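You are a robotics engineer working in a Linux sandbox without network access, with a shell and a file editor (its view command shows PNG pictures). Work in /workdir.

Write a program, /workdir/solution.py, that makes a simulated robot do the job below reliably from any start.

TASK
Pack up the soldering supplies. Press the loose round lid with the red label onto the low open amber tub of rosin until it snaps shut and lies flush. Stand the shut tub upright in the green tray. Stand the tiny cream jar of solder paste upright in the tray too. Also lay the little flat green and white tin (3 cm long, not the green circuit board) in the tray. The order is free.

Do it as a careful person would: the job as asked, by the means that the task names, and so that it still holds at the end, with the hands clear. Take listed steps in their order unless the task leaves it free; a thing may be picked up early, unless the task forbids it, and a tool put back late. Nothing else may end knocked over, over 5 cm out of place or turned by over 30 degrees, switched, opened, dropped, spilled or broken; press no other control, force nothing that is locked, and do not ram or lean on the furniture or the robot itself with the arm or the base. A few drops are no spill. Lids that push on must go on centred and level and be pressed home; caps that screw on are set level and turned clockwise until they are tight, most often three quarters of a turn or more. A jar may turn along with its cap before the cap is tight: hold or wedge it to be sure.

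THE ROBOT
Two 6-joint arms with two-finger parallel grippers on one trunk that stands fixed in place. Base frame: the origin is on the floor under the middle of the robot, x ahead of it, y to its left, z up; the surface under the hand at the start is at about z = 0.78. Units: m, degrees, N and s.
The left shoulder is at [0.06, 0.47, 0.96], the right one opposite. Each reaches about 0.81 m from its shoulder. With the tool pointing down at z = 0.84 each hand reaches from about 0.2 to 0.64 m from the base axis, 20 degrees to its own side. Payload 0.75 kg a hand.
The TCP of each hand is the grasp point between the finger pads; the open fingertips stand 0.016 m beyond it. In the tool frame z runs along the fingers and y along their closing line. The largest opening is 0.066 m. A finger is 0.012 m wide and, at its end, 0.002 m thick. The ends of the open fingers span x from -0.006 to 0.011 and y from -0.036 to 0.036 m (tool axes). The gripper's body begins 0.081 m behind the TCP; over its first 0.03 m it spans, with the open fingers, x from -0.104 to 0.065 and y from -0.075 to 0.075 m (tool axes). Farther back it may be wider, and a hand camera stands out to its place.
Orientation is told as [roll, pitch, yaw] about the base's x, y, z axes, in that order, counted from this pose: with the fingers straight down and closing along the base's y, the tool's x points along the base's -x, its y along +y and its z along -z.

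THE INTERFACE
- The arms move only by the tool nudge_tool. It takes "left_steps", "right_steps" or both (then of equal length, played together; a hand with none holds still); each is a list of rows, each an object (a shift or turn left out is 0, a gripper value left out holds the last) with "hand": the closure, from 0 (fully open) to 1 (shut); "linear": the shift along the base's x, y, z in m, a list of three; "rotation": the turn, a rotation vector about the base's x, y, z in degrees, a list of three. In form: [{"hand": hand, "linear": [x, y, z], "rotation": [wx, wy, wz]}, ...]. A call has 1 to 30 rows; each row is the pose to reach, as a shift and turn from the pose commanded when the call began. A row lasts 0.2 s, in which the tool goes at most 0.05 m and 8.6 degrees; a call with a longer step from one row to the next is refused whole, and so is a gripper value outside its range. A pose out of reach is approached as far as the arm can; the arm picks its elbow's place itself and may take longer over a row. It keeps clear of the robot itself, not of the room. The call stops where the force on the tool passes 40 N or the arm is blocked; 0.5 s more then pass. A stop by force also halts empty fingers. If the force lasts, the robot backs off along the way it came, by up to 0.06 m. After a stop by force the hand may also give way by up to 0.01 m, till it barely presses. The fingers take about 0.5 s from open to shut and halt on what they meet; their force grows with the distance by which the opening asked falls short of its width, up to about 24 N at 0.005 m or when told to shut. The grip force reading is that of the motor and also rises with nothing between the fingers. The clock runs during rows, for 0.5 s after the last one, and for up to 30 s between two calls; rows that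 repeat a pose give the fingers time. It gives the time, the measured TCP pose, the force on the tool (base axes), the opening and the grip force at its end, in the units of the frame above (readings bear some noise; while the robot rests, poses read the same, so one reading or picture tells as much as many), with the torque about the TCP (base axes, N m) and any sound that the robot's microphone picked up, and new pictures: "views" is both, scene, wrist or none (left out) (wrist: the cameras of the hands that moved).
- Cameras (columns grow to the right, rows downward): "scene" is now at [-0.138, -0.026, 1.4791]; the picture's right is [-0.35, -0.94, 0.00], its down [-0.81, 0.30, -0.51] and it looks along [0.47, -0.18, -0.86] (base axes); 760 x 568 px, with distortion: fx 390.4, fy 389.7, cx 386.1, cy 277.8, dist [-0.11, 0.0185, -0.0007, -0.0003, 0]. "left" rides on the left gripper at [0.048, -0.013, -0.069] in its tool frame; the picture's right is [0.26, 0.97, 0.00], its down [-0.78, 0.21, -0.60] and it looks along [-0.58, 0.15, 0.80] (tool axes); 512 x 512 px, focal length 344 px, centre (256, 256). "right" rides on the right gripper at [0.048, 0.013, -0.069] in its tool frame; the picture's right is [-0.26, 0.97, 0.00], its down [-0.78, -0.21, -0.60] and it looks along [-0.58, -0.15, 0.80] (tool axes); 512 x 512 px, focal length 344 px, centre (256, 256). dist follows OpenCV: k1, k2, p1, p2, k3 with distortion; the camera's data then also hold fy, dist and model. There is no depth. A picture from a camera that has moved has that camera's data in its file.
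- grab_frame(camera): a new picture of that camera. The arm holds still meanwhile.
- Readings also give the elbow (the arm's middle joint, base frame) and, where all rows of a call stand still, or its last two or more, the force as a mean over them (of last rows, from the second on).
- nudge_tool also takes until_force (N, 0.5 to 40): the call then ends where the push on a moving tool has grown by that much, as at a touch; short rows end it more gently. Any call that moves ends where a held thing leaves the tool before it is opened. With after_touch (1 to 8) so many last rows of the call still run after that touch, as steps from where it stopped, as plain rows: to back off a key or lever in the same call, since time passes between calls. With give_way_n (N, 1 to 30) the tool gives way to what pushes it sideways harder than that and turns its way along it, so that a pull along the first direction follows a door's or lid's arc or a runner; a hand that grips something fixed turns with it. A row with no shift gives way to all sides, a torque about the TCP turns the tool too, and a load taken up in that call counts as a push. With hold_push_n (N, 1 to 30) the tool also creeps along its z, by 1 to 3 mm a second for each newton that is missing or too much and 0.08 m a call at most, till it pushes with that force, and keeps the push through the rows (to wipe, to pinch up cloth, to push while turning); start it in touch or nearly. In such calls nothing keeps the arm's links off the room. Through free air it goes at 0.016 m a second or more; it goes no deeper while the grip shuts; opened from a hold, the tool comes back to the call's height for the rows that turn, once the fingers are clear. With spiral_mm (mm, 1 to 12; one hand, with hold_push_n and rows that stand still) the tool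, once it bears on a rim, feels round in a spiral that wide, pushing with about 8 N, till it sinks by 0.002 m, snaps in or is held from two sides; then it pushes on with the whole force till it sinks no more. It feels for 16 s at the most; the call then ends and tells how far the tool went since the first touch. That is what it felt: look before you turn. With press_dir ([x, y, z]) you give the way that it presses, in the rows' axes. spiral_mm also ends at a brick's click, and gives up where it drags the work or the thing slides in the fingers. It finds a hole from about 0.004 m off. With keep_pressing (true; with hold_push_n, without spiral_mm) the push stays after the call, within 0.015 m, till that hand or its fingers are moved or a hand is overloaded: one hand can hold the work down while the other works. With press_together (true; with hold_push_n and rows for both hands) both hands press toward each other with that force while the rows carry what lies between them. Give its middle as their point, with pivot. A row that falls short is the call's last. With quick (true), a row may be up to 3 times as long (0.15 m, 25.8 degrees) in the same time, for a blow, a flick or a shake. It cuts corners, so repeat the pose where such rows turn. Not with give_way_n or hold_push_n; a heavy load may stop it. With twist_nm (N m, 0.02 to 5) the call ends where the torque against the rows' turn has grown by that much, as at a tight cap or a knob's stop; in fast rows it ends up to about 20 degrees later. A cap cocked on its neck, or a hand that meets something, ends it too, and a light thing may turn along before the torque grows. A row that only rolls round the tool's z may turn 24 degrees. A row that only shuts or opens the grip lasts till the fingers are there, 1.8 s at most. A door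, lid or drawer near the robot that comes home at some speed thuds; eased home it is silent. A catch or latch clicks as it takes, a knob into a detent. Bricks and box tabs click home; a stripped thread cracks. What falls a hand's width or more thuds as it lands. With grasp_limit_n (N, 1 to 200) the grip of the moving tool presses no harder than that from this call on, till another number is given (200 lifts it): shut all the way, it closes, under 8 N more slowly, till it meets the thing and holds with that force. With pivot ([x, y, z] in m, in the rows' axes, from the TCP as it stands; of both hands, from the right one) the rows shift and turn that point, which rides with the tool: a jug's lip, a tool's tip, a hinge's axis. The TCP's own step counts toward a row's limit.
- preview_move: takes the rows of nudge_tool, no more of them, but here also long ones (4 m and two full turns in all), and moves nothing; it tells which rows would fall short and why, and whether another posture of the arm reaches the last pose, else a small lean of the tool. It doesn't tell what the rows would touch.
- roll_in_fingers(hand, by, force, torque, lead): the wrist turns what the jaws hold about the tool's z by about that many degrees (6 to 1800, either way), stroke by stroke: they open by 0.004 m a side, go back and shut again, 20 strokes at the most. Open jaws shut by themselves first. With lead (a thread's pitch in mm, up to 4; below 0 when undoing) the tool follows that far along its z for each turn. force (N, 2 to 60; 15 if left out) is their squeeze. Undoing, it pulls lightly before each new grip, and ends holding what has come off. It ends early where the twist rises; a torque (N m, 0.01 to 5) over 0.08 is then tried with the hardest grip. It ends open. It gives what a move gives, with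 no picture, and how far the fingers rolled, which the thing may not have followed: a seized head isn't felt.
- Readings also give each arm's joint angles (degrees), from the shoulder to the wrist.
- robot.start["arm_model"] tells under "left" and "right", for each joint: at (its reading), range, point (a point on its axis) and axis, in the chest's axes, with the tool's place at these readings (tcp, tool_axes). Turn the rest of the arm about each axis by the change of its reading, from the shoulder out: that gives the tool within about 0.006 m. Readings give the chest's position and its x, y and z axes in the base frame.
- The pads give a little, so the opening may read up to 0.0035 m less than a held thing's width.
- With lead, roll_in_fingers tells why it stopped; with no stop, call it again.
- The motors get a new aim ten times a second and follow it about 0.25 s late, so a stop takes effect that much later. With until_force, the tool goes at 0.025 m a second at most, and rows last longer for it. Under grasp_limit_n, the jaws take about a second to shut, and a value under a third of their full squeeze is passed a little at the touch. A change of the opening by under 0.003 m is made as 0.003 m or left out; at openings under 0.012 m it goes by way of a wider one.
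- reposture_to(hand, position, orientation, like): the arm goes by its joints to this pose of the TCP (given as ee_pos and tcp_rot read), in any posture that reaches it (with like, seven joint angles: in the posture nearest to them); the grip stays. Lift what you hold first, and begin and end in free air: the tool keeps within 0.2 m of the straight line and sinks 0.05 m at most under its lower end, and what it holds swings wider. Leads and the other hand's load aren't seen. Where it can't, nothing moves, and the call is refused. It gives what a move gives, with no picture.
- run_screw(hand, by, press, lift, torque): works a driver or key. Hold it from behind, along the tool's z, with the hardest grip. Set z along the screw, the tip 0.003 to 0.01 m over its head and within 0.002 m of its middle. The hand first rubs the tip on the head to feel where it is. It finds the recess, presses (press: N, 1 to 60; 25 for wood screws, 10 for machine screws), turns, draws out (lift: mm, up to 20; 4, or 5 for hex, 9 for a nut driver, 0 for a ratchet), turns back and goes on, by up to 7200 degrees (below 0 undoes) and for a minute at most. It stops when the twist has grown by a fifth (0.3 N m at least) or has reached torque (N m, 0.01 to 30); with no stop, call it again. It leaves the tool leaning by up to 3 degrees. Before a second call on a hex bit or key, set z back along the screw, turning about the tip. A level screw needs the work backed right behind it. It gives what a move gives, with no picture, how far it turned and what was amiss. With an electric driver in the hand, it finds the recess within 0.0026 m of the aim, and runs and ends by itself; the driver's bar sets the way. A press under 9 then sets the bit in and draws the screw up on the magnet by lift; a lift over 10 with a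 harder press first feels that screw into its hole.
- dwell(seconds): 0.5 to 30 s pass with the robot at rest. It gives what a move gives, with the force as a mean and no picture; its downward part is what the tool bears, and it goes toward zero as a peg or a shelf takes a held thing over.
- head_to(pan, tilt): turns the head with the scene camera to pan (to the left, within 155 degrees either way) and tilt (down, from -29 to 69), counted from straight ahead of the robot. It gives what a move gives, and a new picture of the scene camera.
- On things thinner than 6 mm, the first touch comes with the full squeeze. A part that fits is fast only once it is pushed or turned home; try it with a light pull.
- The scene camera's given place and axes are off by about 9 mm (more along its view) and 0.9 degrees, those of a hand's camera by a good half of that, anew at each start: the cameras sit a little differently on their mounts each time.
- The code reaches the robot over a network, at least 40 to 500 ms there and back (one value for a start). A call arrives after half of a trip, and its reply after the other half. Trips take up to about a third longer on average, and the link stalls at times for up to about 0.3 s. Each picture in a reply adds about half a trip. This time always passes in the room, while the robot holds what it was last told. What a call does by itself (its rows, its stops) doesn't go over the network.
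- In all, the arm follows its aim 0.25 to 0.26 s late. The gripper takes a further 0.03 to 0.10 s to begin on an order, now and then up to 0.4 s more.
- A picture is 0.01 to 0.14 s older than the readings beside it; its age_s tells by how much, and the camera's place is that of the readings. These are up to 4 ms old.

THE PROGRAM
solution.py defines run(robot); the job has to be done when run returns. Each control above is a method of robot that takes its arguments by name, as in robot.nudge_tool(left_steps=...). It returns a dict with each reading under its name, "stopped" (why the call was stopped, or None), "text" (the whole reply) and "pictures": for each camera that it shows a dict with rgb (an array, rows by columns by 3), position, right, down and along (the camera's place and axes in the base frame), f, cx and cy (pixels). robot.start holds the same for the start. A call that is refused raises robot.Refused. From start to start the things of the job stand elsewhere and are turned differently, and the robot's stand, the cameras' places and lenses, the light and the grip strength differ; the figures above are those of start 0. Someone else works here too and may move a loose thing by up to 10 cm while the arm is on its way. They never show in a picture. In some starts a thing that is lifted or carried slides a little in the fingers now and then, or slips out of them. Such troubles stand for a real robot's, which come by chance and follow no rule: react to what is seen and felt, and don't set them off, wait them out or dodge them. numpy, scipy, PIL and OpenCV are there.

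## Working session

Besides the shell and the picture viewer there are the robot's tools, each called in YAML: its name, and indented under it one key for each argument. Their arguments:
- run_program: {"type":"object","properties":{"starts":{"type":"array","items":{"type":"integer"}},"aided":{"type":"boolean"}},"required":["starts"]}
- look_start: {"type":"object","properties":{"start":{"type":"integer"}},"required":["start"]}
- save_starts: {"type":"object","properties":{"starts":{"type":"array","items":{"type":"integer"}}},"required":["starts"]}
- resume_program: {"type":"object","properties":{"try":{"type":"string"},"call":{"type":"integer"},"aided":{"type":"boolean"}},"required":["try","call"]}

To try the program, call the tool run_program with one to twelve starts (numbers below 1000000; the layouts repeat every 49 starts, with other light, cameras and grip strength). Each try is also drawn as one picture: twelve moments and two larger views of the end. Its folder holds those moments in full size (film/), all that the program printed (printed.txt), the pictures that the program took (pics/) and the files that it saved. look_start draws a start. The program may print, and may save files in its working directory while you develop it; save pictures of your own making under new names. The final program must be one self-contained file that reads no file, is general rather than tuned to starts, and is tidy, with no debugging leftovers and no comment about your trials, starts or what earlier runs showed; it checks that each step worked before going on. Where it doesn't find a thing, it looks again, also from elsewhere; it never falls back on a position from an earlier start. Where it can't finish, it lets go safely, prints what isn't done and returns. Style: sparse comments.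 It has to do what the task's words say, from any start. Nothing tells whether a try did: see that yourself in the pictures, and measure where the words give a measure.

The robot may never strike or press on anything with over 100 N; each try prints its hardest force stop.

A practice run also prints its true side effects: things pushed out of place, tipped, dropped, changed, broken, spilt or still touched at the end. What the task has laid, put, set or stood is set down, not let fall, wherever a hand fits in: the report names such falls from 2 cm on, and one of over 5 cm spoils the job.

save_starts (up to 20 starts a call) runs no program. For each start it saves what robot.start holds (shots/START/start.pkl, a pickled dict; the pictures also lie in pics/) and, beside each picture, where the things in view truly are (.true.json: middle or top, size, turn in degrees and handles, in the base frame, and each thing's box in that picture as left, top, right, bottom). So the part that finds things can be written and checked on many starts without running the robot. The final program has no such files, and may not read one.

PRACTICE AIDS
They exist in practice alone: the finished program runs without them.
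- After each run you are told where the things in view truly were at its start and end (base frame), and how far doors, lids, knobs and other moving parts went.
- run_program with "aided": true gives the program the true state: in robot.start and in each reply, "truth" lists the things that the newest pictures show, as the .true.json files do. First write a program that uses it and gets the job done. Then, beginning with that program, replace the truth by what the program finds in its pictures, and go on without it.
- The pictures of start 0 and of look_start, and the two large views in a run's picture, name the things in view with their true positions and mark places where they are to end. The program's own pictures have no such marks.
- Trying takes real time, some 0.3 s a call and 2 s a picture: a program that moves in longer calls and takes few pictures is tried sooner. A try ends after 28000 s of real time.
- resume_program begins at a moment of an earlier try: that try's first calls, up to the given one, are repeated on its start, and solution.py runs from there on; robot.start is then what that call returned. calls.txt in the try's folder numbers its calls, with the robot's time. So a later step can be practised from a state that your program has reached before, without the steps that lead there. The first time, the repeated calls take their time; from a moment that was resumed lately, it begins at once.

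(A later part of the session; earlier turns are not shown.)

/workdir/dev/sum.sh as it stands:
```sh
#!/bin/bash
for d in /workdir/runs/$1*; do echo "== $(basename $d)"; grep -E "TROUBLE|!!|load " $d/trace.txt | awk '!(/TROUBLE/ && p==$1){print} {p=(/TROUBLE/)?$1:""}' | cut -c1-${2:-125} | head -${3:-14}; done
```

```bash
cd /workdir && cat src/g_job.py
```

```text
GRIP_HEIGHT = {"lid": 0.0015, "tin": 0.001, "tub": 0.006, "shut tub": 0.008, "jar": 0.012}
SLOTS = {"jar": -0.063, "tin": -0.018, "shut tub": 0.046}
# The lid's way onto the rim, near edge first: ahead and up in mm, tilt in degrees.
HOOK = np.array([[-3, 5, 6], [-3, 0.5, 6], [2, 0, 6], [4, -3, 2], [5, -5.5, 0]])
HAND_BODY = np.array([[x, y, z] for x, z, half in ((0.04, -0.052, 0.035), (0.065, -0.081, 0.075))
                      for y in np.linspace(-half, half, 7)])


def hand_points(gap):
    heights = (0.0, 0.008, 0.016, 0.024, 0.034, 0.046)
    corners = np.vstack([finger_shape(sign, gap, 0.0, heights) for sign in (-1, 1)]).reshape(-1, 2, 2, 3)
    return np.vstack([corners.reshape(-1, 3), corners.mean(1).reshape(-1, 3), HAND_BODY])


class Job(Bench):
    """Moves the things."""

    def __init__(self, robot):
        super().__init__(robot)
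        self.tried = collections.defaultdict(list)

    def room(self, points, name, p):
        """How far the points stay from all things but the named one, which stands at p."""
        gaps = [1.0]
        for thing in self.things.values():
            if thing.name != name:
                outside = thing.outside(points)
                if thing.name == "tray" and self.in_tray(p):
                    outside = -outside - TRAY_WALL
                gaps.append(np.maximum(outside, points[:, 2] - thing.top).min())
        return min(gaps)

    def cost(self, arm, p, R, points, name, place):
        askew = abs(wrap(heading_of(R) - arm.outward(p)))
        cramped = max(0, 0.009 - self.room(points @ R.T + p, name, place))
        return 400 * max(0, arm.stretch(p, R) - EASY_REACH) + 3 * askew + 50 * (askew > 2) + 2000 * cramped

    def grasp_for(self, arm, thing):
        """The best pose of the tool to take the thing with, and the opening."""
        options = []
        headings = np.arange(4) * 90 * DEG + thing.yaw
        if thing.kind.round:
            headings = arm.outward(thing.p) + np.arange(-9, 10) * 10 * DEG
        for k, heading in enumerate(headings):
            gap = min(OPEN, thing.kind.body[1 - k % 2] + 0.014)
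            drawback = 60 * abs(facing(heading)[:, 1] @ thing.R[:, 2])
            drawback += sum(8 * (abs(wrap(heading - failed)) < 25 * DEG) for failed in self.tried[thing.name])
            for tilt in np.array([0, 8, 16, 23, 30, 37, 44]) * DEG:
                R = facing(heading, tilt)
                p = self.grip_place(thing, R)
                cost = self.cost(arm, p, R, hand_points(gap), thing.name, thing.p)
                options.append((cost + drawback + 15 * tilt, R, gap))
        return min(options, key=lambda option: option[0])[1:]

    @staticmethod
    def grip_place(thing, R):
        height = GRIP_HEIGHT[thing.name] + 0.0052 * abs(R[2, 0]) - 0.006 * np.sin(thing.lean)
        return thing.p + UP * height - R @ FINGERTIPS

    def over(self, thing, R, height):
        """The tool drawn back along its fingers until their tips are that high over the thing."""
        depth = thing.kind.height - GRIP_HEIGHT[thing.name] + 0.03 * np.sin(thing.lean)
        return self.grip_place(thing, R) + R[:, 2] * (depth + height) / R[2, 2]

    def approach(self, arm, name):
        """Comes down over a thing, following it if it is elsewhere by now; gives the grasp."""
        thing = self.things[name]
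        for _ in range(4):
            R, gap = self.grasp_for(arm, thing)
            arm.move(self.over(thing, R, 0.065), R)
            before, thing = thing, self.look_at(arm, name)
            if dist(before.p, thing.p) < 0.015:
                break
        if thing.lean > DEG or abs(thing.p[2] - self.ground(thing.p)) > 0.001:
            thing = self.note(self.measure(thing, self.views_of(arm, thing.p, 0.11)) or thing)
        R, gap = self.grasp_for(arm, thing)
        self.tried[name].append(heading_of(R))
        arm.set_gap(gap)
        arm.move(self.over(thing, R, 0.04), R)
        arm.go(self.over(thing, R, 0.012), R, step=0.008)
        if dist(thing.p, self.look_at(arm, name).p) > 0.01:
            raise Trouble(f"the {name} has moved")
        return R, gap

    def pick(self, arm, name):
        self.use(arm)
        arm.set_gap(OPEN)
        R, gap = self.approach(arm, name)
        thing = self.things[name]
        across = 0.0004 if gap - thing.kind.body[1] < 0.005 else 0.001
        arm.go(self.over(thing, R, 0.004), R, [0.0012, across, 0.0015], 0.004)
        p, play = self.grip_place(thing, R), 0.0008 if thing.kind.height < 0.01 else 0.0025
        arm.move(p, R, 0.003)
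        arm.settle(p, R, [0.0015, 0.002, play], 5)
        if arm.p[2] > p[2] + play + 0.002:
            raise Trouble(f"a finger has come down on the {name}")
        arm.hold(2, hand=1.0)
        if not -0.006 < arm.gap - thing.kind.body[1] < 0.01:
            self.let_go(arm, gap)
            raise Trouble(f"the fingers have missed the {name}")
        self.tried[name].pop()
        self.vacated.append((thing.p, thing.kind.body[1] / 2 + 0.02))
        arm.carry(Thing(name, thing.p - arm.R[:, 1] * (arm.R[:, 1] @ (thing.p - arm.p)), thing.R))

    def let_go(self, arm, gap):
        arm.load = None
        arm.set_gap(min(OPEN, gap))

    def look_past_load(self, arm):
        """A view with the load blanked out, after measuring how it sits in the fingers."""
        view = arm.view(self.table)
        held = arm.carried()
        seen, agree = held.measured([view], free=True)
        if agree > 0.8 and np.linalg.norm(seen.p - held.p) < 0.012:
            arm.carry(seen)
        view.hide(view.project(arm.carried().hull(0.001)))
        return view

    def ferry(self, arm, p, R):
        """Brings the load over the tool's place p, just clear of all things on the way."""
        held = arm.carried()
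        way = np.linspace(held.p, p + R @ arm.load.p, 40)
        tops = [thing.top for thing in self.things.values()
                if thing.name != held.name and thing.outside(way).min() < held.kind.body[0] / 2 + 0.02]
        lowest = held.hull()[:, 2].min()
        z = arm.p[2] + max(0.0, max(tops + [self.table + 0.006]) + 0.012 - lowest)
        arm.rise(z)
        arm.go(at(p, z), R, step=0.012)

    def place_for(self, arm, spots):
        """The best of the spots (place, drawback) for the load: the tool's pose there and the opening to let go."""
        held = arm.carried()
        level = turn(np.cross(held.R[:, 2], UP) * (held.lean > 4 * DEG)) @ arm.R
        gap = min(OPEN, arm.gap + 0.012)
        points = np.vstack([hand_points(gap), arm.load.hull()[:72:3]])
        options = []
        for angle in np.arange(24) * 15 * DEG:
            R = turn(UP * angle) @ level
            for place, drawback in spots:
                p = place - R @ arm.load.p
                options.append((self.cost(arm, p, R, points, held.name, place) + drawback, p, R, place))
        _, p, R, place = min(options, key=lambda option: option[0])
        if self.room(points @ R.T + p, held.name, place) < -0.001:
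            raise Trouble(f"there is no room for the {held.name}")
        return p, R, gap

    def set_down(self, arm, p, R, gap):
        arm.go(p + 0.006 * UP, R, 0.002, 0.005)
        arm.move(p, R, 0.003)
        arm.settle(p, R, [0.005, 0.005, 0.0015], 2)
        if arm.p[2] > p[2] + 0.008:
            raise Trouble(f"the {arm.load.name} has come down on something")
        held = arm.carried()
        thing = self.note(self.upright(held.name, held.p, held.yaw))
        self.let_go(arm, gap)
        arm.rise(self.over(thing, arm.R, 0.015)[2])
        arm.move(self.over(thing, arm.R, 0.03), arm.R, 0.008)

    def table_spots(self, name):
        """Bare places on the table, with how badly the two arms reach them."""
        plan = Plan((0.35, 0.0), 0.2, 0.002, self.table)
        wood = plan.blend(self.overview, [view.colour("wood") for view in self.overview])[0]
        bare = cv2.GaussianBlur(wood, (0, 0), 3) > 0.5
        for p, radius in self.vacated:
            bare |= np.linalg.norm(plan.points - p, axis=-1) < radius
        space = cv2.distanceTransform(bare.astype(np.uint8), cv2.DIST_L2, 5) * plan.cell
        radius = KINDS[name].body[0] / 2
        spots = [(p, 300 * max(arm.distance(p) for arm in self.arms) + 1000 * max(0, radius + 0.016 - free))
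                 for p, free in zip(plan.points[::4, ::4].reshape(-1, 3), space[::4, ::4].ravel())
                 if free > radius + 0.004 and self.room(p[None], name, p) > radius + 0.008 and not self.in_tray(p)
                 and cv2.pointPolygonTest(self.table_top, p[:2].tolist(), True) > radius + 0.02]
        if not spots:
            raise Trouble(f"there is no room on the table for the {name}")
        return sorted(spots, key=lambda spot: spot[1])[:60]

    def hand_over(self, name):
        """Moves a thing to where both arms reach it."""
        arm = self.nearest(self.place_of(name))
        self.pick(arm, name)
        self.put_on_table(arm)

    def put_on_table(self, arm):
        name = arm.load.name
        p, R, gap = self.place_for(arm, self.table_spots(name))
        self.ferry(arm, p, R)
        self.set_down(arm, p, R, gap)
        self.look_at(arm, name)

    def tray_spots(self, name):
        """Places in the tray; the small things keep to one half of it."""
        tray = self.things["tray"]
        along = np.arange(-0.075, 0.061 if name == "shut tub" else -0.005, 0.003)
        return [(tray.p + tray.R @ [x, y, TRAY_FLOOR], 300 * np.hypot(x - SLOTS[name], y))
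                for x in along for y in (-0.022, -0.008, 0.0, 0.008, 0.022)]

    def pack(self, name):
        arm, p = self.nearest(self.place_of("tray")), self.place_of(name)
        if arm.distance(p) > max(0.615, self.nearest(p).distance(p) + 0.01):
            self.hand_over(name)
        self.pick(arm, name)
        p, R, gap = self.place_for(arm, self.tray_spots(name))
        self.ferry(arm, p, R)
        self.set_down(arm, p, R, gap)
        self.look_in_tray()
        if not self.packed(name):
            raise Trouble(f"the {name} does not sit in the tray")

    def lid_pose(self, arm, R, ahead, up, tilt):
        tub = self.things["tub"]
        tilted = turn(-tilt * DEG * R[:, 1]) @ R
        return at(tub.p, tub.top + up / 1000) + ahead / 1000 * np.cross(R[:, 1], UP) - tilted @ arm.load.p, tilted

    def seat_lid(self, arm):
        """Hooks the held lid over the tub's rim and levels it there."""
        R = turn(UP * (arm.outward(self.things["tub"].p) - arm.outward(arm.p))) @ arm.R
        for depth in (0.0012, 0.0006, 0.0, -0.0006):
            if arm.distance(self.things["tub"].p) > 0.578:
                raise Trouble("the tub has slid too far")
            p, R = self.lid_pose(arm, R, 15, 0, 0)
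            self.ferry(arm, p - 0.02 * arm.sign * R[:, 1], R)
            tub, agree = self.things["tub"].measured([self.look_past_load(arm)])
            if agree < 0.65:
                raise Trouble("the tub is not where it was")
            self.note(tub)
            if arm.load.p[2] > FINGERTIPS[2] + 0.005 or arm.load.R[2, 2] > -np.cos(17 * DEG):
                raise Trouble("the lid sits badly in the fingers")
            R = turn(np.cross(R @ arm.load.R[:, 2], UP)) @ R
            arm.move(*self.lid_pose(arm, R, *HOOK[0] + [0, 7, 0]), 0.008)
            arm.go(*self.lid_pose(arm, R, *HOOK[0]), [0.001, 0.0006, 0.001], 0.003)
            keys = np.vstack([np.linspace(a, b, 5)[1:] for a, b in zip(HOOK, HOOK[1:])])
            arm.send(arm.path([self.lid_pose(arm, R, *key) for key in keys]))
            arm.hold(2)
            self.look_past_load(arm)
            lid = arm.carried()
            if "snap" in arm.heard or lid.p[2] < tub.top - depth and lid.lean < 3.5 * DEG:
                return
        raise Trouble("the lid does not go onto the tub")

    @staticmethod
    def press(arm, depths):
        """Pushes down harder and harder until the snap is heard; the arm gives by about a millimetre a newton."""
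        for depth in depths:
            if "snap" not in arm.heard:
                shares = (0.2, 0.4, 0.6, 0.8, 1, 1, 1, 0.6, 0.3, 0.1, 0.1)
                arm.send(arm.path([(arm.p - share * depth * UP, arm.R) for share in shares]))

    def press_with_fingertips(self, arm, lid):
        R = facing(heading_of(arm.R))
        p = at(lid.p, lid.top) - R @ FINGERTIPS
        arm.hold(2, hand=1.0)
        arm.go(p + 0.006 * UP, R, 0.0015, 0.005)
        arm.move(p, R, 0.002)
        self.press(arm, (0.014, 0.024, 0.034))
        arm.rise(p[2] + 0.015)
        arm.set_gap(OPEN)

    def shut(self):
        if "tub" not in self.things or dist(self.place_of("lid"), self.place_of("tub")) < 0.058:
            self.hand_over("lid")
            self.look_over()
        if max(arm.distance(self.place_of("tub")) for arm in self.arms) > 0.565:
            self.hand_over("tub")
        arm = self.nearest(self.place_of("lid"))
        self.pick(arm, "lid")
        arm.heard = ""
        self.seat_lid(arm)
        self.press(arm, (0.011, 0.017))
        lid = arm.carried()
        self.let_go(arm, OPEN)
        arm.rise(self.over(lid, arm.R, 0.015)[2])
        if "snap" not in arm.heard:
            self.press_with_fingertips(arm, lid)
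        if "snap" not in arm.heard:
            raise Trouble("the lid has not snapped shut")
        self.names = ["jar", "tin", "shut tub"]
        del self.things["lid"], self.things["tub"]
        self.note(self.upright("shut tub", lid.p))
        self.look_at(arm, "shut tub")

    def packed(self, name):
        thing, tray = self.things.get(name), self.things.get("tray")
        if not thing or not tray:
            return False
        stands = thing.lean < 8 * DEG and abs(thing.p[2] - self.table - TRAY_FLOOR) < 0.004
        slot = tray.p + tray.R @ [SLOTS["shut tub"], 0, 0]
        in_the_way = name != "shut tub" and thing.outside(slot) < 0.034 and not self.packed("shut tub")
        return stands and tray.outside(thing.hull()).max() < 0 and not in_the_way

    def undone(self):
        return [name for name in SLOTS if not self.packed(name)]

    def free_hand(self, arm):
        """Sets down what the hand still holds and lifts it clear."""
        with contextlib.suppress(Trouble):
            if arm.load:
                self.put_on_table(arm)
        with contextlib.suppress(Trouble):
            while arm.load and arm.carried().p[2] > self.table + 0.002:
                if not arm.go(arm.p - 0.005 * UP, arm.R, [0.005, 0.005, 0.003]):
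                    break
        if arm.load:
            self.let_go(arm, arm.gap + 0.012)
        arm.rise(self.table + 0.08)
        arm.set_gap(OPEN)

    def work(self):
        failures, name = collections.Counter(), None
        self.calibrate()
        for _ in range(14):
            try:
                self.look_over()
                for name in sorted(self.undone(), key=lambda each: failures[each] // 3 + 9 * (each in self.missing())):
                    if name not in self.names:
                        self.shut()
                    self.pack(name)
                if not self.undone():
                    return
            except Trouble as trouble:
                print(f"Trying again: {trouble}.")
                failures[name] += 1
                for arm in self.arms:
                    self.free_hand(arm)


def run(robot):
    job = Job(robot)
    try:
        job.work()
    except Trouble as trouble:
        print(f"Giving up: {trouble}.")
    for arm in job.arms:
        with contextlib.suppress(Trouble):
            job.free_hand(arm)
            job.park(arm)
    if "shut tub" not in job.names:
        print("Not done: the tub is not shut.")
    for name in job.undone():
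        print(f"Not done: the {name} is not in the tray.")
```

```bash
cd /workdir && cat src/d_calib.py src/e_find.py src/f_bench.py
```

```text
Shot = collections.namedtuple("Shot", "arm q view")


def grain(view):
    """Marks of the wood grain: their rays from the camera, descriptors and places on the table."""
    ray = view.R @ [0, -0.2, 1]
    plan = Plan(view.c + ray * (view.table - view.c[2]) / ray[2], 0.19, 0.0007, view.table)
    wood = (cv2.blur(view.colour("wood"), (5, 5)) > 0.6).astype(np.uint8) & view.clear
    wood = cv2.erode(cv2.morphologyEx(wood, cv2.MORPH_CLOSE, np.ones((5, 5))), np.ones((11, 11)), borderValue=0)
    image = plan.of(view, np.clip(view.light * 110, 0, 255).astype(np.uint8))
    marks, descriptors = cv2.SIFT_create(1200, contrastThreshold=0.008).detectAndCompute(image, plan.of(view, wood))
    places = plan.place(np.reshape([mark.pt for mark in marks], (-1, 2)))
    local = (np.c_[places, np.full(len(places), view.table)] - view.c) @ view.R
    return local / local[:, 2:], descriptors, places


def shared_grain(first, second):
    if min(len(first[0]), len(second[0])) < 30:
        return None
    pairs = np.array([(a.queryIdx, a.trainIdx) for a, b in cv2.BFMatcher().knnMatch(first[1], second[1], k=2)
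                      if a.distance < 0.8 * b.distance and dist(first[2][a.queryIdx], second[2][a.trainIdx]) < 0.12])
    if len(pairs) < 20:
        return None
    _, agree = cv2.findHomography(first[2][pairs[:, 0]], second[2][pairs[:, 1]], cv2.RANSAC, 0.0009)
    if agree is None or agree.sum() < 20:
        return None
    pairs = np.random.default_rng(0).permutation(pairs[agree.ravel() > 0])[:60]
    return first[0][pairs[:, 0]], second[0][pairs[:, 1]]


def fit_arms(arms, shots, table):
    """Finds the joints' offsets and the cameras' mounts under which all shots agree; gives points of the table."""
    marks = [grain(shot.view) for shot in shots]
    links = [(i, j, shared_grain(marks[i], marks[j])) for i, j in itertools.combinations(range(len(shots)), 2)]
    links = [link for link in links if link[2]]
    linked = [shots[k].arm for k in {k for link in links for k in link[:2]}]
    if any(linked.count(arm) < 5 for arm in arms):
        return None

    def mount(arm, y):
        return arm.stated_mount[0] + y[9:12], turn(y[6:9]) @ arm.stated_mount[1]

    def transfer(x):
        cameras, places, misses = [], [], []
        for shot in shots:
            y = x[12 * arms.index(shot.arm):]
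            (p, R), (c, camera) = shot.arm.stated.forward(shot.q + y[:6]), mount(shot.arm, y)
            cameras.append((p + R @ c, R @ camera))
        for i, j, (a, b) in links:
            rays = a @ cameras[i][1].T
            places.append(cameras[i][0] + rays * (table + x[-1] - cameras[i][0][2]) / rays[:, 2:])
            local = (places[-1] - cameras[j][0]) @ cameras[j][1]
            misses.append(local[:, :2] / local[:, 2:] - b[:, :2])
        return np.vstack(places), np.vstack(misses) * shots[0].view.focal

    prior = 60 / np.array(([0.02, 0.004, 0.004, 0.04, 0.04, 0.04] + [0.008] * 3 + [0.004] * 3) * 2 + [0.002]) ** 2
    x = np.zeros(25)
    for _ in range(10):
        r, J = jacobian(lambda y: transfer(y)[1].ravel(), x)
        weights = 4 / (1 + (r / max(0.7, 3 * np.median(np.abs(r)))) ** 2)
        x -= np.linalg.solve((J.T * weights) @ J + np.diag(prior), (J.T * weights) @ r + prior * x)
    places, misses = transfer(x)
    if np.median(np.abs(misses)) > 0.8:
        return None
    for k, arm in enumerate(arms):
        y = x[12 * k:]
        c, camera = mount(arm, y)
        shift, twist = fit_fingers([shot.view for shot in shots if shot.arm is arm], c, camera)
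        arm.true.q0 = arm.stated.q0 - y[:6]
        arm.true.p0, arm.true.R0 = arm.stated.p0 + arm.stated.R0 @ shift, arm.stated.R0 @ twist
        arm.mount = twist.T @ (c - shift), twist.T @ camera
        arm.p, arm.R = arm.true.forward(arm.q)
    return places[np.linalg.norm(misses, axis=1) < 1.5]


def fit_fingers(views, c, camera):
    """Where the open fingertips are seen to be, as a shift and a turn of the tool frame."""
    view = views[0]
    image = np.median([np.log(v.light * (1 + v.warm) ** 2) for v in views], 0)
    lines = []
    for sign in (-1, 1):
        corner = np.array([-0.00175, sign * 0.03283, 0.0152])
        lines += [(sign, corner, corner + [0.0105, 0, 0]),
                  (sign, corner, corner + 0.035 * np.array([-0.359, sign * 0.099, -1]))]

    def spots(x):
        share = np.linspace(0.15, 0.85, 14)[:, None]
        points = np.array([a + share * (b - a) for _, a, b in lines]) @ turn(UP * x[3]).T + x[:3]
        return view.pixels((points - c) @ camera)

    x, prior = np.zeros(4), 1 / np.array([0.001, 0.001, 0.001, 0.02]) ** 2
    for reach in (14, 8, 3):
        pixels = spots(x)
        normals = (pixels[:, -1] - pixels[:, 0])[:, ::-1] * [1, -1]
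        normals *= -(np.sign(normals[:, 0]) * [line[0] for line in lines] / np.linalg.norm(normals, axis=1))[:, None]
        offsets = np.arange(-reach, reach, 0.1)
        profiles = view.sample(image, pixels[:, :, None] + offsets[:, None] * normals[:, None, None])
        found = offsets[gaussian_filter1d(profiles, 7, order=1, mode="nearest").argmax(-1)]
        for _ in range(4):
            r, J = jacobian(lambda y: (((spots(y) - pixels) * normals[:, None]).sum(-1) - found).ravel(), x)
            weights = 1 / (1 + (r / max(0.5, np.median(np.abs(r)))) ** 2)
            x -= np.linalg.solve((J.T * weights) @ J + np.diag(prior), (J.T * weights) @ r + prior * x)
    if np.median(np.abs(r)) > 0.7:
        x[:] = 0
    return x[:3], turn(UP * x[3])


class Kind:
    """What a thing looks like: its body, the patches of its top as (shape, light, warm, yellow), and its best edge."""

    def __init__(self, body, height, cell, margin, patches, colour, edge, reach, hollow=None):
        self.body, self.height, self.cell, self.patches, self.hollow = body, height, cell, patches, hollow
        self.window = np.array(patches[0][0]) + [2 * margin, 2 * margin, margin]
        self.colour, self.edge, self.reach = colour, edge, reach
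        self.round = body[0] == body[1]

    def likeness(self, image, yaw, ground):
        """How well the top, turned by yaw on a ground of that colour, matches the image around each cell."""
        def cover(shape):
            return np.clip(0.5 - beyond(shape, points) / self.cell, 0, 1)[..., None]

        half = np.ceil(np.hypot(*self.window[:2]) / 2 / self.cell) * self.cell
        points = Plan((0, 0), half, self.cell, 0).points @ turn(UP * yaw)
        top = np.array(tints(*ground))
        for shape, *colour in self.patches:
            top = top + cover(shape) * (tints(*colour) - top)
        weight = cover(self.window) - (cover(self.hollow) if self.hollow else 0)
        weight /= weight.sum()
        top -= (weight * top).sum((0, 1))
        shared = sum(cv2.filter2D(image[..., k], -1, (weight * top)[..., k]) for k in range(3))
        spread = cv2.filter2D((image ** 2).sum(-1), -1, weight) - (cv2.filter2D(image, -1, weight) ** 2).sum(-1)
        contrast = (weight * top ** 2).sum()
        return shared / np.sqrt(contrast * (np.maximum(spread, 0) + 0.2 * contrast))

    def candidates(self, views, centre, half, ground):
        plan = Plan(centre, half, self.cell, centre[2] + self.height)
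        image, seen = plan.blend(views, [view.tints for view in views])
        image[~seen] = tints(*ground)
        image = cv2.GaussianBlur(image, (0, 0), 0.7)
        yaws = [0.0] if self.round else np.arange(12) * 15 * DEG
        scores = np.array([self.likeness(image, yaw, ground) for yaw in yaws])
        best = scores.max(0)
        for _ in range(4):
            cell = np.unravel_index(best.argmax(), best.shape)
            yield best[cell], at(plan.points[cell], centre[2]), yaws[scores[:, cell[0], cell[1]].argmax()]
            best[np.linalg.norm(plan.points - plan.points[cell], axis=-1) < self.body[1] / 2] = -9


BARE, TRAY_GREEN = (1.0, 0.085, 0.09), (0.9, -0.22, 0.07)
LID_TOP = [(disc(0.061), 1.2, 0.13, 0.37), (disc(0.048), 1.6, 0.09, 0.2), (disc(0.038), 1.3, 0.52, -0.05),
           (disc(0.026), 1.7, 0.26, -0.02)]
TIN_FACE, TRAY = (0.0278, 0.0202, 0.002), (0.19, 0.1, 0.004)
TRAY_FLOOR, TRAY_WALL = 0.004, 0.003
KINDS = {
    "lid": Kind(disc(0.063), 0.008, 0.002, 0.0, LID_TOP, "red", outline(disc(0.038), 0.008), 0.005),
    "shut tub": Kind(disc(0.063), 0.024, 0.002, 0.0, LID_TOP, "red", outline(disc(0.038), 0.024), 0.005),
    "tub": Kind(disc(0.058), 0.0214, 0.002, 0.012, [(disc(0.061), 1.15, 0.15, 0.36)],
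                "amber", np.vstack([outline(disc(0.0584), 0.0214), outline(disc(0.0546))]), 0.01),
    "jar": Kind(disc(0.033), 0.031, 0.001, 0.003,
                [(disc(0.031), 1.7, 0.05, 0.08), (disc(0.023), 2.05, 0.05, 0.13),
                 (disc(0.0205), 1.4, 0.1, 0.15), (disc(0.0185), 2.05, 0.05, 0.13), (disc(0.008), 1.75, 0.05, 0.13)],
                "bright", outline(disc(0.0183), 0.031), 0.0015),
    "tin": Kind((0.029, 0.021, 0.002), 0.0062, 0.001, 0.0,
                [((0.031, 0.023, 0.002), 1.5, 0.0, 0.03), (TIN_FACE, 1.1, -0.42, 0.22),
                 (disc(0.0195), 1.7, -0.17, 0.1), (disc(0.0175), 1.1, -0.42, 0.22), (disc(0.0115), 1.8, -0.02, 0.01)],
                "deep green", outline(TIN_FACE, 0.0062), 0.002),
    "tray": Kind(TRAY, 0.026, 0.004, 0.018, [((0.194, 0.104, 0.004), *TRAY_GREEN)],
                 "green", np.vstack([outline(TRAY, 0.026), outline(TRAY)]), 0.015, (0.165, 0.075, 0.004)),
}


class Thing:
    """A thing of the job, by the middle of its foot and its axes."""

    def __init__(self, name, p, R):
        self.name, self.kind, self.p, self.R = name, KINDS[name], p, R
        self.yaw = np.arctan2(R[1, 0], R[0, 0])
        self.lean = np.arccos(min(1.0, R[2, 2]))
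        self.top = p[2] + self.kind.height

    def hull(self, margin=0.0):
        shape = np.array(self.kind.body) + [2 * margin, 2 * margin, margin]
        return np.vstack([outline(shape, -margin), outline(shape, self.kind.height + margin)]) @ self.R.T + self.p

    def outside(self, points):
        return beyond(self.kind.body, (points - self.p) @ turn(UP * self.yaw))

    def measured(self, views, free=False):
        """The pose near this one that the views show, and how well it fits; a pose that is not free only slides."""
        def axes(x):
            return turn([x[4], x[5], 0]) @ turn(UP * x[3]) @ self.R

        kind, fixed = self.kind, 1e-7
        spread = [0.01, 0.01, 0.01 if free else fixed, fixed if kind.round else 0.3] + [0.2 if free else fixed] * 2
        reaches = [kind.reach, max(0.001, kind.reach / 2), max(0.001, kind.reach / 4), 0.001]
        x, agree = fit_outline(views, kind.colour, lambda y: kind.edge @ axes(y).T + y[:3],
                               np.r_[self.p, 0, 0, 0], spread, reaches)
        return Thing(self.name, x[:3], axes(x)), agree


# Poses to look from, for the left arm: x, y, height; turn from straight out, tilt and bank in degrees.
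SURVEY = [(0.26, 0.15, 0.22, 50, -5, 0), (0.36, 0.17, 0.16, -35, 0, 0), (0.42, 0.13, 0.13, 5, 25, 0),
          (0.33, 0.05, 0.17, 30, 10, 15), (0.30, 0.12, 0.12, 0, -10, -12), (0.24, 0.10, 0.2, -15, 0, 0),
          (0.33, 0.24, 0.14, 20, -10, 0)]
OVERVIEW = [(0.36, 0.28, 0.24, -10, -15, 0), (0.40, 0.14, 0.2, 10, -10, 0), (0.25, 0.11, 0.2, 10, -10, 0)]


class Bench:
    """Knows where the things are, and looks for them."""

    def __init__(self, robot):
        self.arms = [Arm(robot, side) for side in ("left", "right")]
        self.table, self.table_top = 0.78, None
        self.names = ["jar", "tin", "lid", "tub"]
        self.things = {}
        self.tray_yaw = None
        self.overview, self.vacated = [], []

    def nearest(self, xy):
        return min(self.arms, key=lambda arm: arm.distance(xy))

    def park(self, arm):
        p = np.array([0.33, arm.sign * 0.42, self.table + 0.22])
        if np.linalg.norm(arm.p - p) > 0.03:
            arm.rise(self.table + 0.09)
            arm.move(p, facing(arm.outward(p)))

    def use(self, arm):
        self.park(self.arms[arm is self.arms[0]])
        arm.rise(self.table + 0.08)

    def tour(self, poses, shift=0.0):
        shots = []
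        for arm in self.arms:
            self.use(arm)
            for x, y, height, yaw, tilt, bank in poses:
                p = np.array([x + shift, arm.sign * (y + shift), self.table + height])
                arm.move(p, facing(arm.outward(p) + arm.sign * yaw * DEG, tilt * DEG, arm.sign * bank * DEG))
                view = arm.view(self.table)
                shots.append(Shot(arm, arm.q, view))
        return shots

    def calibrate(self):
        shots = []
        for shift in (0.0, 0.03, 0.06):
            shots += self.tour(SURVEY, shift)
            places = fit_arms(self.arms, shots, self.table)
            if places is not None:
                self.table = places[0, 2]
                self.table_top = cv2.convexHull(places[:, :2].astype(np.float32))
                return
        raise Trouble("the hands' cameras do not show enough of the table")

    def in_tray(self, p):
        return "tray" in self.things and self.things["tray"].outside(p) < -0.008

    def ground(self, p):
        return self.table + TRAY_FLOOR * self.in_tray(p)

    def upright(self, name, p, yaw=0.0):
        return Thing(name, at(p, self.table if name == "tray" else self.ground(p)), turn(UP * yaw))

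    def measure(self, guess, views):
        """Measures a thing near a guess; it stands level unless the views clearly show otherwise."""
        edge = guess.kind.edge @ guess.R.T + guess.p
        views = [view for view in views if view.sees(edge).mean() > 0.3]
        views = sorted(views, key=lambda view: -view.sharpness(guess.p) * view.sees(edge).mean() ** 6)[:3]
        for view in views:
            thing, agree = self.upright(guess.name, guess.p, guess.yaw).measured([view])
            jointly = thing.measured(views)[1]
            if jointly < 0.8 and guess.name != "tray":
                starts = [guess, thing, thing.measured([view], free=True)[0]]
                fits = [start.measured(views, free=True)[0].measured(views, free=True) for start in starts]
                other, better = max(fits, key=lambda fit: min(fit[1], 0.9))
                if better > jointly + 0.2 and (abs(other.p[2] - thing.p[2]) > 0.003 or other.lean > 10 * DEG):
                    thing, agree = other.measured([view])
            if agree > 0.65:
                return thing
        return None

    def find(self, name, views, centre, half):
        """Searches a square of the table for a thing."""
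        inside = name != "tray" and half < 0.2 and self.in_tray(centre)
        centre = at(centre, self.table + TRAY_FLOOR * inside)
        for likeness, p, yaw in KINDS[name].candidates(views, centre, half, TRAY_GREEN if inside else BARE):
            if likeness < (0.6 if name == "jar" else 0.45):
                break
            thing = self.measure(self.upright(name, p, yaw), views)
            if thing:
                return thing
        return None

    def note(self, thing):
        if thing.name == "tray":
            way = self.nearest(thing.p).outward(thing.p) if self.tray_yaw is None else self.tray_yaw
            self.tray_yaw = way + wrap(thing.yaw - way, np.pi)
            thing = Thing("tray", thing.p, turn(UP * self.tray_yaw))
        self.things[thing.name] = thing
        return thing

    def look_at(self, arm, name):
        views, known = [arm.view(self.table)], self.things[name]
        thing = self.measure(known, views) or self.find(name, views, known.p, 0.12)
        if not thing:
            raise Trouble(f"the {name} is not where it was")
        return self.note(thing)

    def views_of(self, arm, p, distance):
        """Two views of a place from above, from either side."""
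        self.use(arm)
        views = []
        for yaw in (-0.5, 0.5):
            R = facing(arm.outward(p) + yaw, max(0.0, arm.distance(p) - 0.52) / (distance + 0.16) - 8 * DEG)
            arm.move(at(p, self.table) - R @ [-0.35 * distance, 0, distance], R)
            views.append(arm.view(self.table))
        return views

    def look_in_tray(self):
        """Measures the tray and what is in it anew."""
        tray = self.things["tray"]
        views = self.views_of(self.nearest(tray.p), tray.p, 0.165)
        self.things = {name: thing for name, thing in self.things.items()
                       if name == "tray" or not self.in_tray(thing.p)}
        tray = self.note(self.find("tray", views, tray.p, 0.19) or tray)
        for name in self.missing():
            thing = self.find(name, views, tray.p, 0.12)
            if thing:
                self.note(thing)

    def missing(self):
        return [name for name in ["tray"] + self.names if name not in self.things]

    def look_over(self):
        """Finds all things anew, from more places where one is missing."""
        self.things, self.vacated = {}, []
        for poses in (OVERVIEW, SURVEY):
            self.overview = [shot.view for shot in self.tour(poses)]
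            for name in self.missing():
                thing = self.find(name, self.overview, np.array([0.42, -0.04]), 0.34)
                if thing:
                    self.note(thing)
            if "tray" in self.things and (self.missing() or any(self.in_tray(self.things[n].p) for n in self.names)):
                self.look_in_tray()
            if not self.missing():
                return

    def place_of(self, name):
        if name not in self.things:
            raise Trouble(f"the {name} is not in sight")
        return self.things[name].p
```

```bash
cd /workdir && cat dev/z_head.py dev/z_tail.py; echo ------; cat dev/z_drop.py dev/mkdrop.sh; echo -----; cat dev/lib.py; ls runs | tail -30
```

```text
import pickle, time, traceback
np.set_printoptions(precision=1,suppress=True,linewidth=200,sign=' ')
def names(tr):
    th={}
    for t in tr or []:
        n=t['name']
        if n=='lid': n='lid' if t['size'][0]>0.05 else 'jarlid'
        th[{'rosin tub':'tub','solder wick tin':'tin','solder paste jar':'jar','tray for finished repairs':'tray'}.get(n,n)]=t
    return th
LOG=open('trace.txt','w');VIEWS=[];LIMIT=[480];MOVES=[];DEPTH=[0];CALLS=[0]
def log(*a): print(' '*DEPTH[0]+f'[{CALLS[0]}]',*a,file=LOG,flush=True)
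def fmt(x):
    if isinstance(x,Thing): return f'<{x.name} {x.p*1000} yaw {x.yaw/DEG:.0f} lean {x.lean/DEG:.1f}>'
    if isinstance(x,Arm): return x.side
    if isinstance(x,View): return f'view{x.k}'
    if isinstance(x,np.ndarray) and x.shape==(3,3): return f'R(h{np.arctan2(-x[1,0],-x[0,0])/DEG:.0f},t{np.arccos(min(1,-x[2,2]))/DEG:.0f})'
    if isinstance(x,np.ndarray): return str(x*1000)
    if isinstance(x,(tuple,list)): return '('+','.join(fmt(y) for y in x[:6])+')'
    if isinstance(x,float): return f'{x:.4g}'
    return str(x)[:40]
def traced(cls,name,enter=False,args=True):
    f=getattr(cls,name)
    def g(self,*a,**k):
        head=f"{name}({', '.join(fmt(x) for x in a) if args else ''}{k or ''})"
        if enter: log(head)
        DEPTH[0]+=1;c=CALLS[0];q0=getattr(self,'q',None)
        try: r=f(self,*a,**k)
        except Trouble as e: DEPTH[0]-=1;log(head,'TROUBLE',e);raise
        DEPTH[0]-=1
        if cls is Arm:
            if name=='move' and CALLS[0]-c==1: MOVES.append((self.side,q0,self.q,a[0]-self.true.shoulder,self.true.forward(q0)[0]-self.true.shoulder,self.p-a[0],self.true.inverse(a[0],a[1] if len(a)>1 else self.R,self.q)))
            extra=f' err {self.error(a[0],a[1])*1000}' if name in('move','settle') else f' p {self.p*1000} gap {self.gap}'
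            log(head,r,f'n={CALLS[0]-c}',extra,'F',np.round(self.reply[self.side+'_ft_force']))
        elif not enter or r is not None: log(head,'->',fmt(r))
        return r
    setattr(cls,name,g)
for n in ('pick','ferry','set_down','hand_over','pack','seat_lid','shut','look_over','look_in_tray','calibrate','free_hand','press_with_fingertips'): traced(Job,n,True)
for n in ('find','measure','grasp_for'): traced(Job,n)
traced(Job,'place_for',args=False)
for n in ('move','settle','set_gap'): traced(Arm,n)
_send=Arm.send
def send(self,aims,hand=None,**o):
    CALLS[0]+=1
    if CALLS[0]>LIMIT[0]: raise RuntimeError('dev cut-off')
    try: return _send(self,aims,hand,**o)
    finally:
        r=self.reply
        if r['stopped'] or r.get('heard'): log('!!',r['stopped'],r.get('heard'),self.p*1000,self.gap)
        if hand==1: log('grip',self.gap,self.p*1000)
Arm.send=send
_view=Arm.view
def view(self,table):
    v=_view(self,table);v.k=len(VIEWS);pic=dict(self.reply['pictures'][self.side])
    VIEWS.append((pic,table,(v.c,v.R),self.mount,self.gap,self.side,names(self.reply.get('truth'))));return v
Arm.view=view
_cand=Kind.candidates
def cand(self,*a):
    for c in _cand(self,*a): log('cand',fmt(c));yield c
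Kind.candidates=cand
_cal=Job.calibrate
def cal(self):
    _cal(self);log('table',self.table,'hull',np.round(self.table_top[:,0]*1000).astype(int).tolist())
Job.calibrate=cal
_lpl=Job.look_past_load
def lpl(self,arm):
    v=_lpl(self,arm);log('load',fmt(arm.load.p),f'lean {np.degrees(np.arccos(-arm.load.R[2,2])):.1f}',fmt(arm.carried()));return v
Job.look_past_load=lpl
_run=run
def run(robot):
    try: _run(robot)
    except Exception: print(traceback.format_exc()[-300:])
    finally: pickle.dump(VIEWS[:170],open('views.pkl','wb'));pickle.dump(MOVES,open('moves.pkl','wb'))
------
def tr(job,arm):
    arm.view(job.table);T=names(arm.reply.get('truth'))
    return {k:(np.round(np.array(t['centre'])*1000).astype(int).tolist(),t.get('tilt')) for k,t in T.items() if k in('jar','tin','lid','tub')}
PLAN=DROPS
_ferry=Job.ferry
def ferry(self,arm,p,R):
    name=arm.load.name;goal=p+R@arm.load.p
    if PLAN.get(name) and (name=='lid' and dist(goal,self.things['tub'].p)<0.04 or self.in_tray(goal)):
        off=PLAN[name].pop(0);start=arm.carried().p
        way=np.linspace(start,goal,400)
        d=self.things['tub'].outside(way) if name=='lid' else self.things['tray'].outside(way)
        k=np.argmax(d<off) if (d<off).any() else 399
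        q=arm.p+(p-arm.p)*k/399;Q=turn(turn_of(R@arm.R.T)*k/399)@arm.R
        top=self.things['tub' if name=='lid' else 'tray'].top
        arm.rise(arm.p[2]+top+0.012-arm.carried().hull()[:,2].min())
        arm.go(at(q,arm.p[2]),Q,step=0.012)
        arm.load=None;arm.set_gap(min(OPEN,arm.gap+0.006));arm.hold(4);arm.rise(self.table+0.1)
        print('DROP',name,off,tr(self,arm).get('tub' if name=='shut tub' else name))
        raise Trouble('dropped')
    return _ferry(self,arm,p,R)
Job.ferry=ferry
#!/bin/bash
cd /workdir; (cat dev/z_head.py; echo "DROPS=$1"; cat dev/z_drop.py dev/z_tail.py) > src/z_dev.py; ./build.sh dev
-----
import glob,sys,pickle,time,json
for _f in sorted(glob.glob('/workdir/src/[a-y]_*.py')): exec(compile(open(_f).read(),_f,'exec'))
np.set_printoptions(precision=2,suppress=True,linewidth=200,sign=' ')
def truth(s):
    th={}
    for c in ['scene','left','right']:
        for t in json.load(open(f'/workdir/shots/{s}/pics/000_{c}.true.json'))['things']:
            n=t['name']
            if n=='lid': n='lid' if t['size'][0]>0.05 else 'jarlid'
            th[{'rosin tub':'tub','solder wick tin':'tin','solder paste jar':'jar','tray for finished repairs':'tray'}.get(n,n)]=t
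    return th
def views(run):
    out=[]
    for pic,table,pose,mount,gap,side,T in pickle.load(open(glob.glob(f'/workdir/runs/{run}*/views.pkl')[0],'rb')):
        v=View(pic,table,pose,mount,gap);v.T=T;v.side=side;v.mount=mount;out.append(v)
    return out
def show(V,ks,size=400,ncol=3,marks=None):
    ims=[]
    for k in ks:
        im=V[k].rgb.copy()
        for pts in (marks or {}).get(k,[]):
            for x,y in V[k].project(pts): cv2.circle(im,(int(round(x)),int(round(y))),1,(0,255,255),-1)
        im=cv2.resize(im,(size,size),interpolation=cv2.INTER_AREA);cv2.putText(im,str(k),(4,size-6),0,0.6,(255,255,0),2);ims.append(im)
    while len(ims)%ncol: ims.append(ims[0]*0)
    cv2.imwrite('/tmp/a.png',np.vstack([np.hstack(ims[i:i+ncol]) for i in range(0,len(ims),ncol)])[...,::-1])
007_start0
008_start23
008_start6
009_start14
009_start23
009_start29
010_start17
011_start17
012_start66
013_start17
014_start17
015_start24
016_start0
016_start35
016_start6
017_start10
017_start21
017_start39
017_start6
018_start1
018_start31
018_start36
018_start39
019_start36
020_start11
020_start3
020_start5
020_start7
020_start8
020_start9
```

```bash
cd /workdir && dev/sum.sh 020 150 16; dev/sum.sh 018 150 16 | head -60
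```

```text
== 020_start11
  [103] pick(left, tub) TROUBLE the tub is not where it was
  [164] load [ 4.5 -0.1 15.7] lean 0.8 <lid [278.2 -34.  816.5] yaw -6 lean 0.1>
  [171] load [ 4.6 -0.1 15.7] lean 0.8 <lid [297.5 -23.3 802.8] yaw -6 lean 0.5>
  [175] load [ 4.6 -0.1 15.7] lean 0.9 <lid [277.7 -36.  816.3] yaw -7 lean 0.5>
  [182] load [ 4.6 -0.1 15.7] lean 1.6 <lid [298.8 -29.9 803. ] yaw -7 lean 0.3>
  [186] load [ 4.6 -0.1 15.8] lean 1.7 <lid [276.9 -41.9 816.1] yaw -6 lean 0.7>
  [192] load [ 4.6 -0.1 15.7] lean 1.7 <lid [297.8 -33.6 800. ] yaw -7 lean 0.6>
 [193] !! None snap [298.7 -40.1 817.4] 0.0624
== 020_start3
  [130] load [ 2.3 -0.1 15.3] lean 0.2 <lid [283.2 -23.4 813.2] yaw -14 lean 0.7>
  [136] load [ 2.3 -0.1 15.3] lean 0.2 <lid [296.1  -8.6 800. ] yaw -15 lean 0.4>
  [139] load [ 2.3 -0.1 15.3] lean 0.2 <lid [283.  -22.3 813.3] yaw -13 lean 0.2>
  [146] load [ 2.3 -0.1 15.3] lean 0.2 <lid [296.5  -7.1 800. ] yaw -14 lean 0.4>
  [150] load [ 2.3 -0.1 15.3] lean 0.2 <lid [282.9 -22.3 814.6] yaw -14 lean 0.1>
  [163] load [ 2.3 -0.1 15.3] lean 0.3 <lid [296.9  -9.3 794.9] yaw -14 lean 0.1>
 [164] !! None snap [298.  -12.6 811.4] 0.0608
== 020_start5
 [97] pick(right, tin) TROUBLE the tin is not where it was
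  [194] load [ 2.5 -0.  15.4] lean 0.3 <lid [291.9 -21.  819.1] yaw -14 lean 0.4>
  [201] load [ 2.5 -0.1 15.4] lean 0.3 <lid [305.5  -4.3 800.5] yaw -14 lean 0.6>
  [204] load [ 2.5 -0.  15.5] lean 0.3 <lid [291.7 -19.4 819.5] yaw -13 lean 0.5>
  [214] load [ 2.5 -0.1 15.5] lean 0.3 <lid [311.9 -11.  803.6] yaw -13 lean 1.0>
  [218] load [ 2.5 -0.  15.5] lean 0.3 <lid [295.4 -27.  821.6] yaw -14 lean 0.6>
  [224] load [ 2.5 -0.  15.5] lean 0.3 <lid [310.4  -9.6 798.4] yaw -13 lean 0.1>
 [225] !! None snap [312.1 -11.6 814.9] 0.0609
== 020_start7
 [74] pick(right, tin) TROUBLE the tin has moved
  [183] load [  3.1   0.   18.4] lean 0.4 <lid [287.5 -36.7 813.4] yaw -7 lean 0.2>
  [193] load [  3.2   0.   18.4] lean 0.4 <lid [302.4 -20.8 797.6] yaw -7 lean 0.1>
 [194] !! None snap [304.9 -26.2 820.3] 0.0623
== 020_start8
  [158] load [ 2.3 -0.2 15.7] lean 0.4 <lid [342.2 -22.3 814.8] yaw -9 lean 0.3>
  [164] load [ 2.3 -0.2 15.8] lean 0.4 <lid [353.9  -5.2 798.7] yaw -10 lean 0.2>
 [165] !! None snap [356.4  -9.  819.7] 0.0608
== 020_start9
  [134] load [ 2.9 -0.1 16.2] lean 0.0 <lid [266.6 -44.2 815. ] yaw -4 lean 0.3>
  [141] load [ 2.9 -0.1 16.2] lean 0.1 <lid [279.7 -31.5 802.2] yaw -5 lean 0.6>
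  [146] load [ 2.9 -0.1 16.2] lean 0.2 <lid [265.9 -46.3 815.8] yaw -4 lean 0.2>
  [163] load [ 2.9 -0.  16.2] lean 0.2 <lid [282.3 -38.4 797.8] yaw -4 lean 0.6>
 [164] !! None snap [283.6 -41.2 815.6] 0.0611
== 018_start1
  [160] load [  2.4   0.   15.3] lean 0.6 <lid [274.8 -25.3 815.6] yaw -9 lean 0.4>
  [167] load [  2.4   0.   15.3] lean 0.6 <lid [288.9 -10.6 798.4] yaw -10 lean 0.4>
 [168] !! None snap [290.9 -13.5 818.7] 0.0605
== 018_start31
 [75] pick(right, tin) TROUBLE the tin is not where it was
  [194] load [ 3.1 -0.1 16. ] lean 0.3 <lid [242.2 -22.6 812.6] yaw -13 lean 0.4>
  [201] load [ 3.2 -0.1 15.9] lean 0.3 <lid [254.6  -5.7 797.4] yaw -13 lean 0.1>
 [202] !! None snap [256.8  -9.9 813.7] 0.0603
== 018_start36
  [142] load [ 2.9 -0.1 15.6] lean 0.7 <lid [284.8 -23.6 815.7] yaw -9 lean 0.1>
  [148] load [ 3.  -0.  18.3] lean 0.7 <lid [298.8  -7.8 799.1] yaw -10 lean 0.9>
  [152] load [ 3.  -0.  18.3] lean 0.7 <lid [284.3 -22.9 816.1] yaw -10 lean 0.5>
  [159] load [ 3.  -0.  18.3] lean 0.7 <lid [302.4 -13.4 799.1] yaw -10 lean 0.4>
  [162] load [ 3.  -0.  18.3] lean 0.7 <lid [289.4 -29.4 815.4] yaw -9 lean 0.2>
  [168] load [ 3.  -0.  18.4] lean 0.7 <lid [307.3 -20.7 803.7] yaw -10 lean 0.9>
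  [172] load [ 3.  -0.  18.4] lean 0.7 <lid [293.7 -35.5 816.5] yaw -10 lean 0.3>
  [177] load [ 3.  -0.  18.4] lean 0.8 <lid [311.1 -24.6 804.1] yaw -9 lean 0.8>
 [177] seat_lid(left) TROUBLE the lid does not go onto the tub
  [225] load [ 2.6 -0.  15.5] lean 0.5 <lid [299.2 -44.  815.8] yaw -3 lean 0.5>
  [233] load [ 2.6 -0.  15.5] lean 0.5 <lid [311.7 -26.7 799.6] yaw -3 lean 0.5>
  [236] load [ 2.6 -0.1 15.5] lean 0.5 <lid [296.7 -42.8 815.8] yaw -3 lean 0.2>
  [243] load [ 2.5 -0.  15.6] lean 0.5 <lid [315.1 -33.4 800.5] yaw -3 lean 0.6>
  [247] load [ 2.5 -0.  15.6] lean 0.5 <lid [301.1 -48.8 814.9] yaw -3 lean 0.2>
  [258] load [ 2.6 -0.1 15.6] lean 0.6 <lid [318.1 -38.8 799.2] yaw -3 lean 0.3>
  [261] load [ 2.6 -0.1 15.6] lean 0.6 <lid [304.6 -53.8 811.9] yaw -3 lean 0.4>
== 018_start39
  [138] load [ 2.5 -0.1 15.1] lean 0.2 <lid [285.3 -24.3 814. ] yaw -9 lean 0.3>
  [145] load [ 2.5 -0.1 15.2] lean 0.2 <lid [298.9  -7.9 802.7] yaw -9 lean 0.7>
  [149] load [ 2.5 -0.1 15.1] lean 0.2 <lid [283.9 -24.7 813.9] yaw -9 lean 0.3>
  [155] load [ 2.5 -0.1 15.1] lean 0.2 <lid [301.3 -14.2 798. ] yaw -9 lean 0.6>
 [156] !! None snap [302.9 -17.7 815.3] 0.0602
```

```bash
cd /workdir && ls runs dev; for r in 010_start17 011_start17 012_start66 013_start17 014_start17; do echo "== $r"; head -c 1200 runs/$r/printed.txt; done; grep -l spiral runs/*/calls.txt
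```

```text
dev:
__pycache__
calib_proto.py
chk.py
chk2.py
crop.py
dims.py
fing.py
fric.py
fric2.py
fric3.py
good_020.py
jplot.py
kin.py
lib.py
m.png
m2.png
mk.sh
mkdrop.sh
mont.py
sfm.py
sfm2.py
sfm3.py
show.py
src_v1
stats.py
sum.sh
t1.py
t2.py
t3.py
t4.py
tile.py
tr.sh
z_collect.py
z_drop.py
z_head.py
z_lid.py
z_run1.py
z_tail.py

runs:
003_start0
004_start0
004_start2
005_start0
006_start0
007_start0
008_start23
008_start6
009_start14
009_start23
009_start29
010_start17
011_start17
012_start66
013_start17
014_start17
015_start24
016_start0
016_start35
016_start6
017_start10
017_start21
017_start39
017_start6
018_start1
018_start31
018_start36
018_start39
019_start36
020_start11
020_start3
020_start5
020_start7
020_start8
020_start9
== 010_start17
table 0.7809053744108931
tub 0.07 [ 388.73   11.68  780.91] 0.9888888888888889 1.0 free z [ 388.61   11.79  781.26]
tub 0.035 [ 388.88   11.72  780.91] 0.9888888888888889 1.0 free z [ 388.7    11.91  781.47]
lid 0.07 [ 329.89   97.13  780.91] 1.0 1.0 free z [ 329.79   97.29  781.58]
lid 0.03 [ 329.82   97.2   780.91] 0.8555555555555555 1.0 free z [ 329.61   97.43  781.73]
lid 0.014 [ 329.62   97.26  780.91] 0.7954545454545454 0.9777777777777777 free z [ 329.48   97.42  781.35]
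True
above t 85.1 tip [ 328.84   97.76  793.24] gap 0.066 grip 0.0 F [8.8, -10.4, -5.0] None {}
down t 86.6 tip [ 329.57   96.78  782.61] gap 0.066 grip 0.1 F [-8.7, 10.0, 4.1] None {}
True
down t 86.6 tip [ 329.57   96.78  782.61] gap 0.066 grip 0.1 F [-8.7, 10.0, 4.1] None {}
grip 0 t 88.0 tip [ 330.86   95.19  782.7 ] gap 0.061 grip 7.8 F [-10.0, 12.3, 1.8] None {}
  in grip [ 330.5    96.36  781.11] [ 0.22 -0.11 -0.  ] 1.0 1.0
hard t 90.1 tip [ 331.7    95.03  782.41] gap 0.0605 grip 20.6 F [-10.5, 12.6, 2.7] None {}
  after [ 330.59   96.02  780.91] 0.7944444444444444 1.0 {'name': 'lid', 'centre': [0.331, 0.099, 0.784], 'size': [0.064, 0.062, 0.008], 'yaw': -90.0, 'tilt': 0, 'foot_top_z': [0.78, 0.788]}
== 011_start17
table 0.7809095449701151
tub 0.07 [ 388.06   11.93  780.91] 1.0 1.0 free z [ 388.01   11.96  781.07]
tub 0.035 [ 388.14   11.67  780.91] 1.0 1.0 free z [ 388.01   11.78  781.22]
lid 0.07 [ 329.29   97.12  780.91] 1.0 1.0 free z [ 329.21   97.24  781.44]
lid 0.03 [ 329.64   97.34  780.91] 0.9277777777777778 1.0 free z [ 329.49   97.51  781.48]
lid 0.014 [ 329.46   97.4   780.91] 0.8 1.0 free z [ 329.36   97.51  781.22]
hard t 86.0 tip [ 328.32   97.61  782.56] gap 0.0605 grip 21.4 F [5.5, -5.6, 8.5] None {}
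  held [ 328.56   97.01  780.81] [ 0.28 -0.09] 1.0 local [ 2.46 -0.07 17.04] [ -0.16  -0.34 -57.29]
  held [ 329.89   93.54  843.74] [-0.2  -0.45] 1.0 local [ 2.47 -0.08 16.98] [ -0.    -0.37 -57.29]
  held [404.41  -4.15 820.9 ] [ 0.81  0.1 ] 1.0 local [ 2.43 -0.07 17.08] [ -0.03  -0.39 -57.29]
tub [ 388.15   11.65  780.91] 0.53125 0.7111111111111111
True
above 0.004 t 93.6 tip [ 391.06   15.12  810.73] gap 0.0605 grip 21.0 F [18.5, -25.1, -3.1] None {}
h 0.022 t 94.7 tip [ 390.45   15.17  804.59] gap 0.0605 grip 20.5 F [9.7, -12.8, 11.3] None {}
  held [ 390.84   14.42  802.6 ] [ 0.22  0.09] 1.0 local [ 2.46 -0.07 17.11] [ -0.51  -0.31 -57.29]
      [([0.392, 0.018, 0.806], 0),== 012_start66
== 013_start17
table 0.7805207080440875
line 1030, in run
    job.pack('jar');job.pack('tin');job.shut();job.pack('shut tub');print(job.look_in_tray())
    ~~~~~~~~^^^^^^^
  File "solution.py", line 994, in g
    try: r=f(self,*a,**k)
           ~^^^^^^^^^^^^^
  File "solution.py", line 914, in pack
    self.set_down(arm, p, R, gap)
    ~~~~~~~~~~~~~^^^^^^^^^^^^^^^^
  File "solution.py", line 994, in g
    try: r=f(self,*a,**k)
           ~^^^^^^^^^^^^^
  File "solution.py", line 871, in set_down
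    return self.look_at(arm, thing.name, 0.05)
           ~~~~~~~~~~~~^^^^^^^^^^^^^^^^^^^^^^^
  File "solution.py", line 698, in look_at
    raise Trouble(f"the {name} is not where it was")
<run_path>.Trouble: the jar is not where it was

== 014_start17
table 0.7807555889531075
['jar', 'tin', 'shut tub']
```

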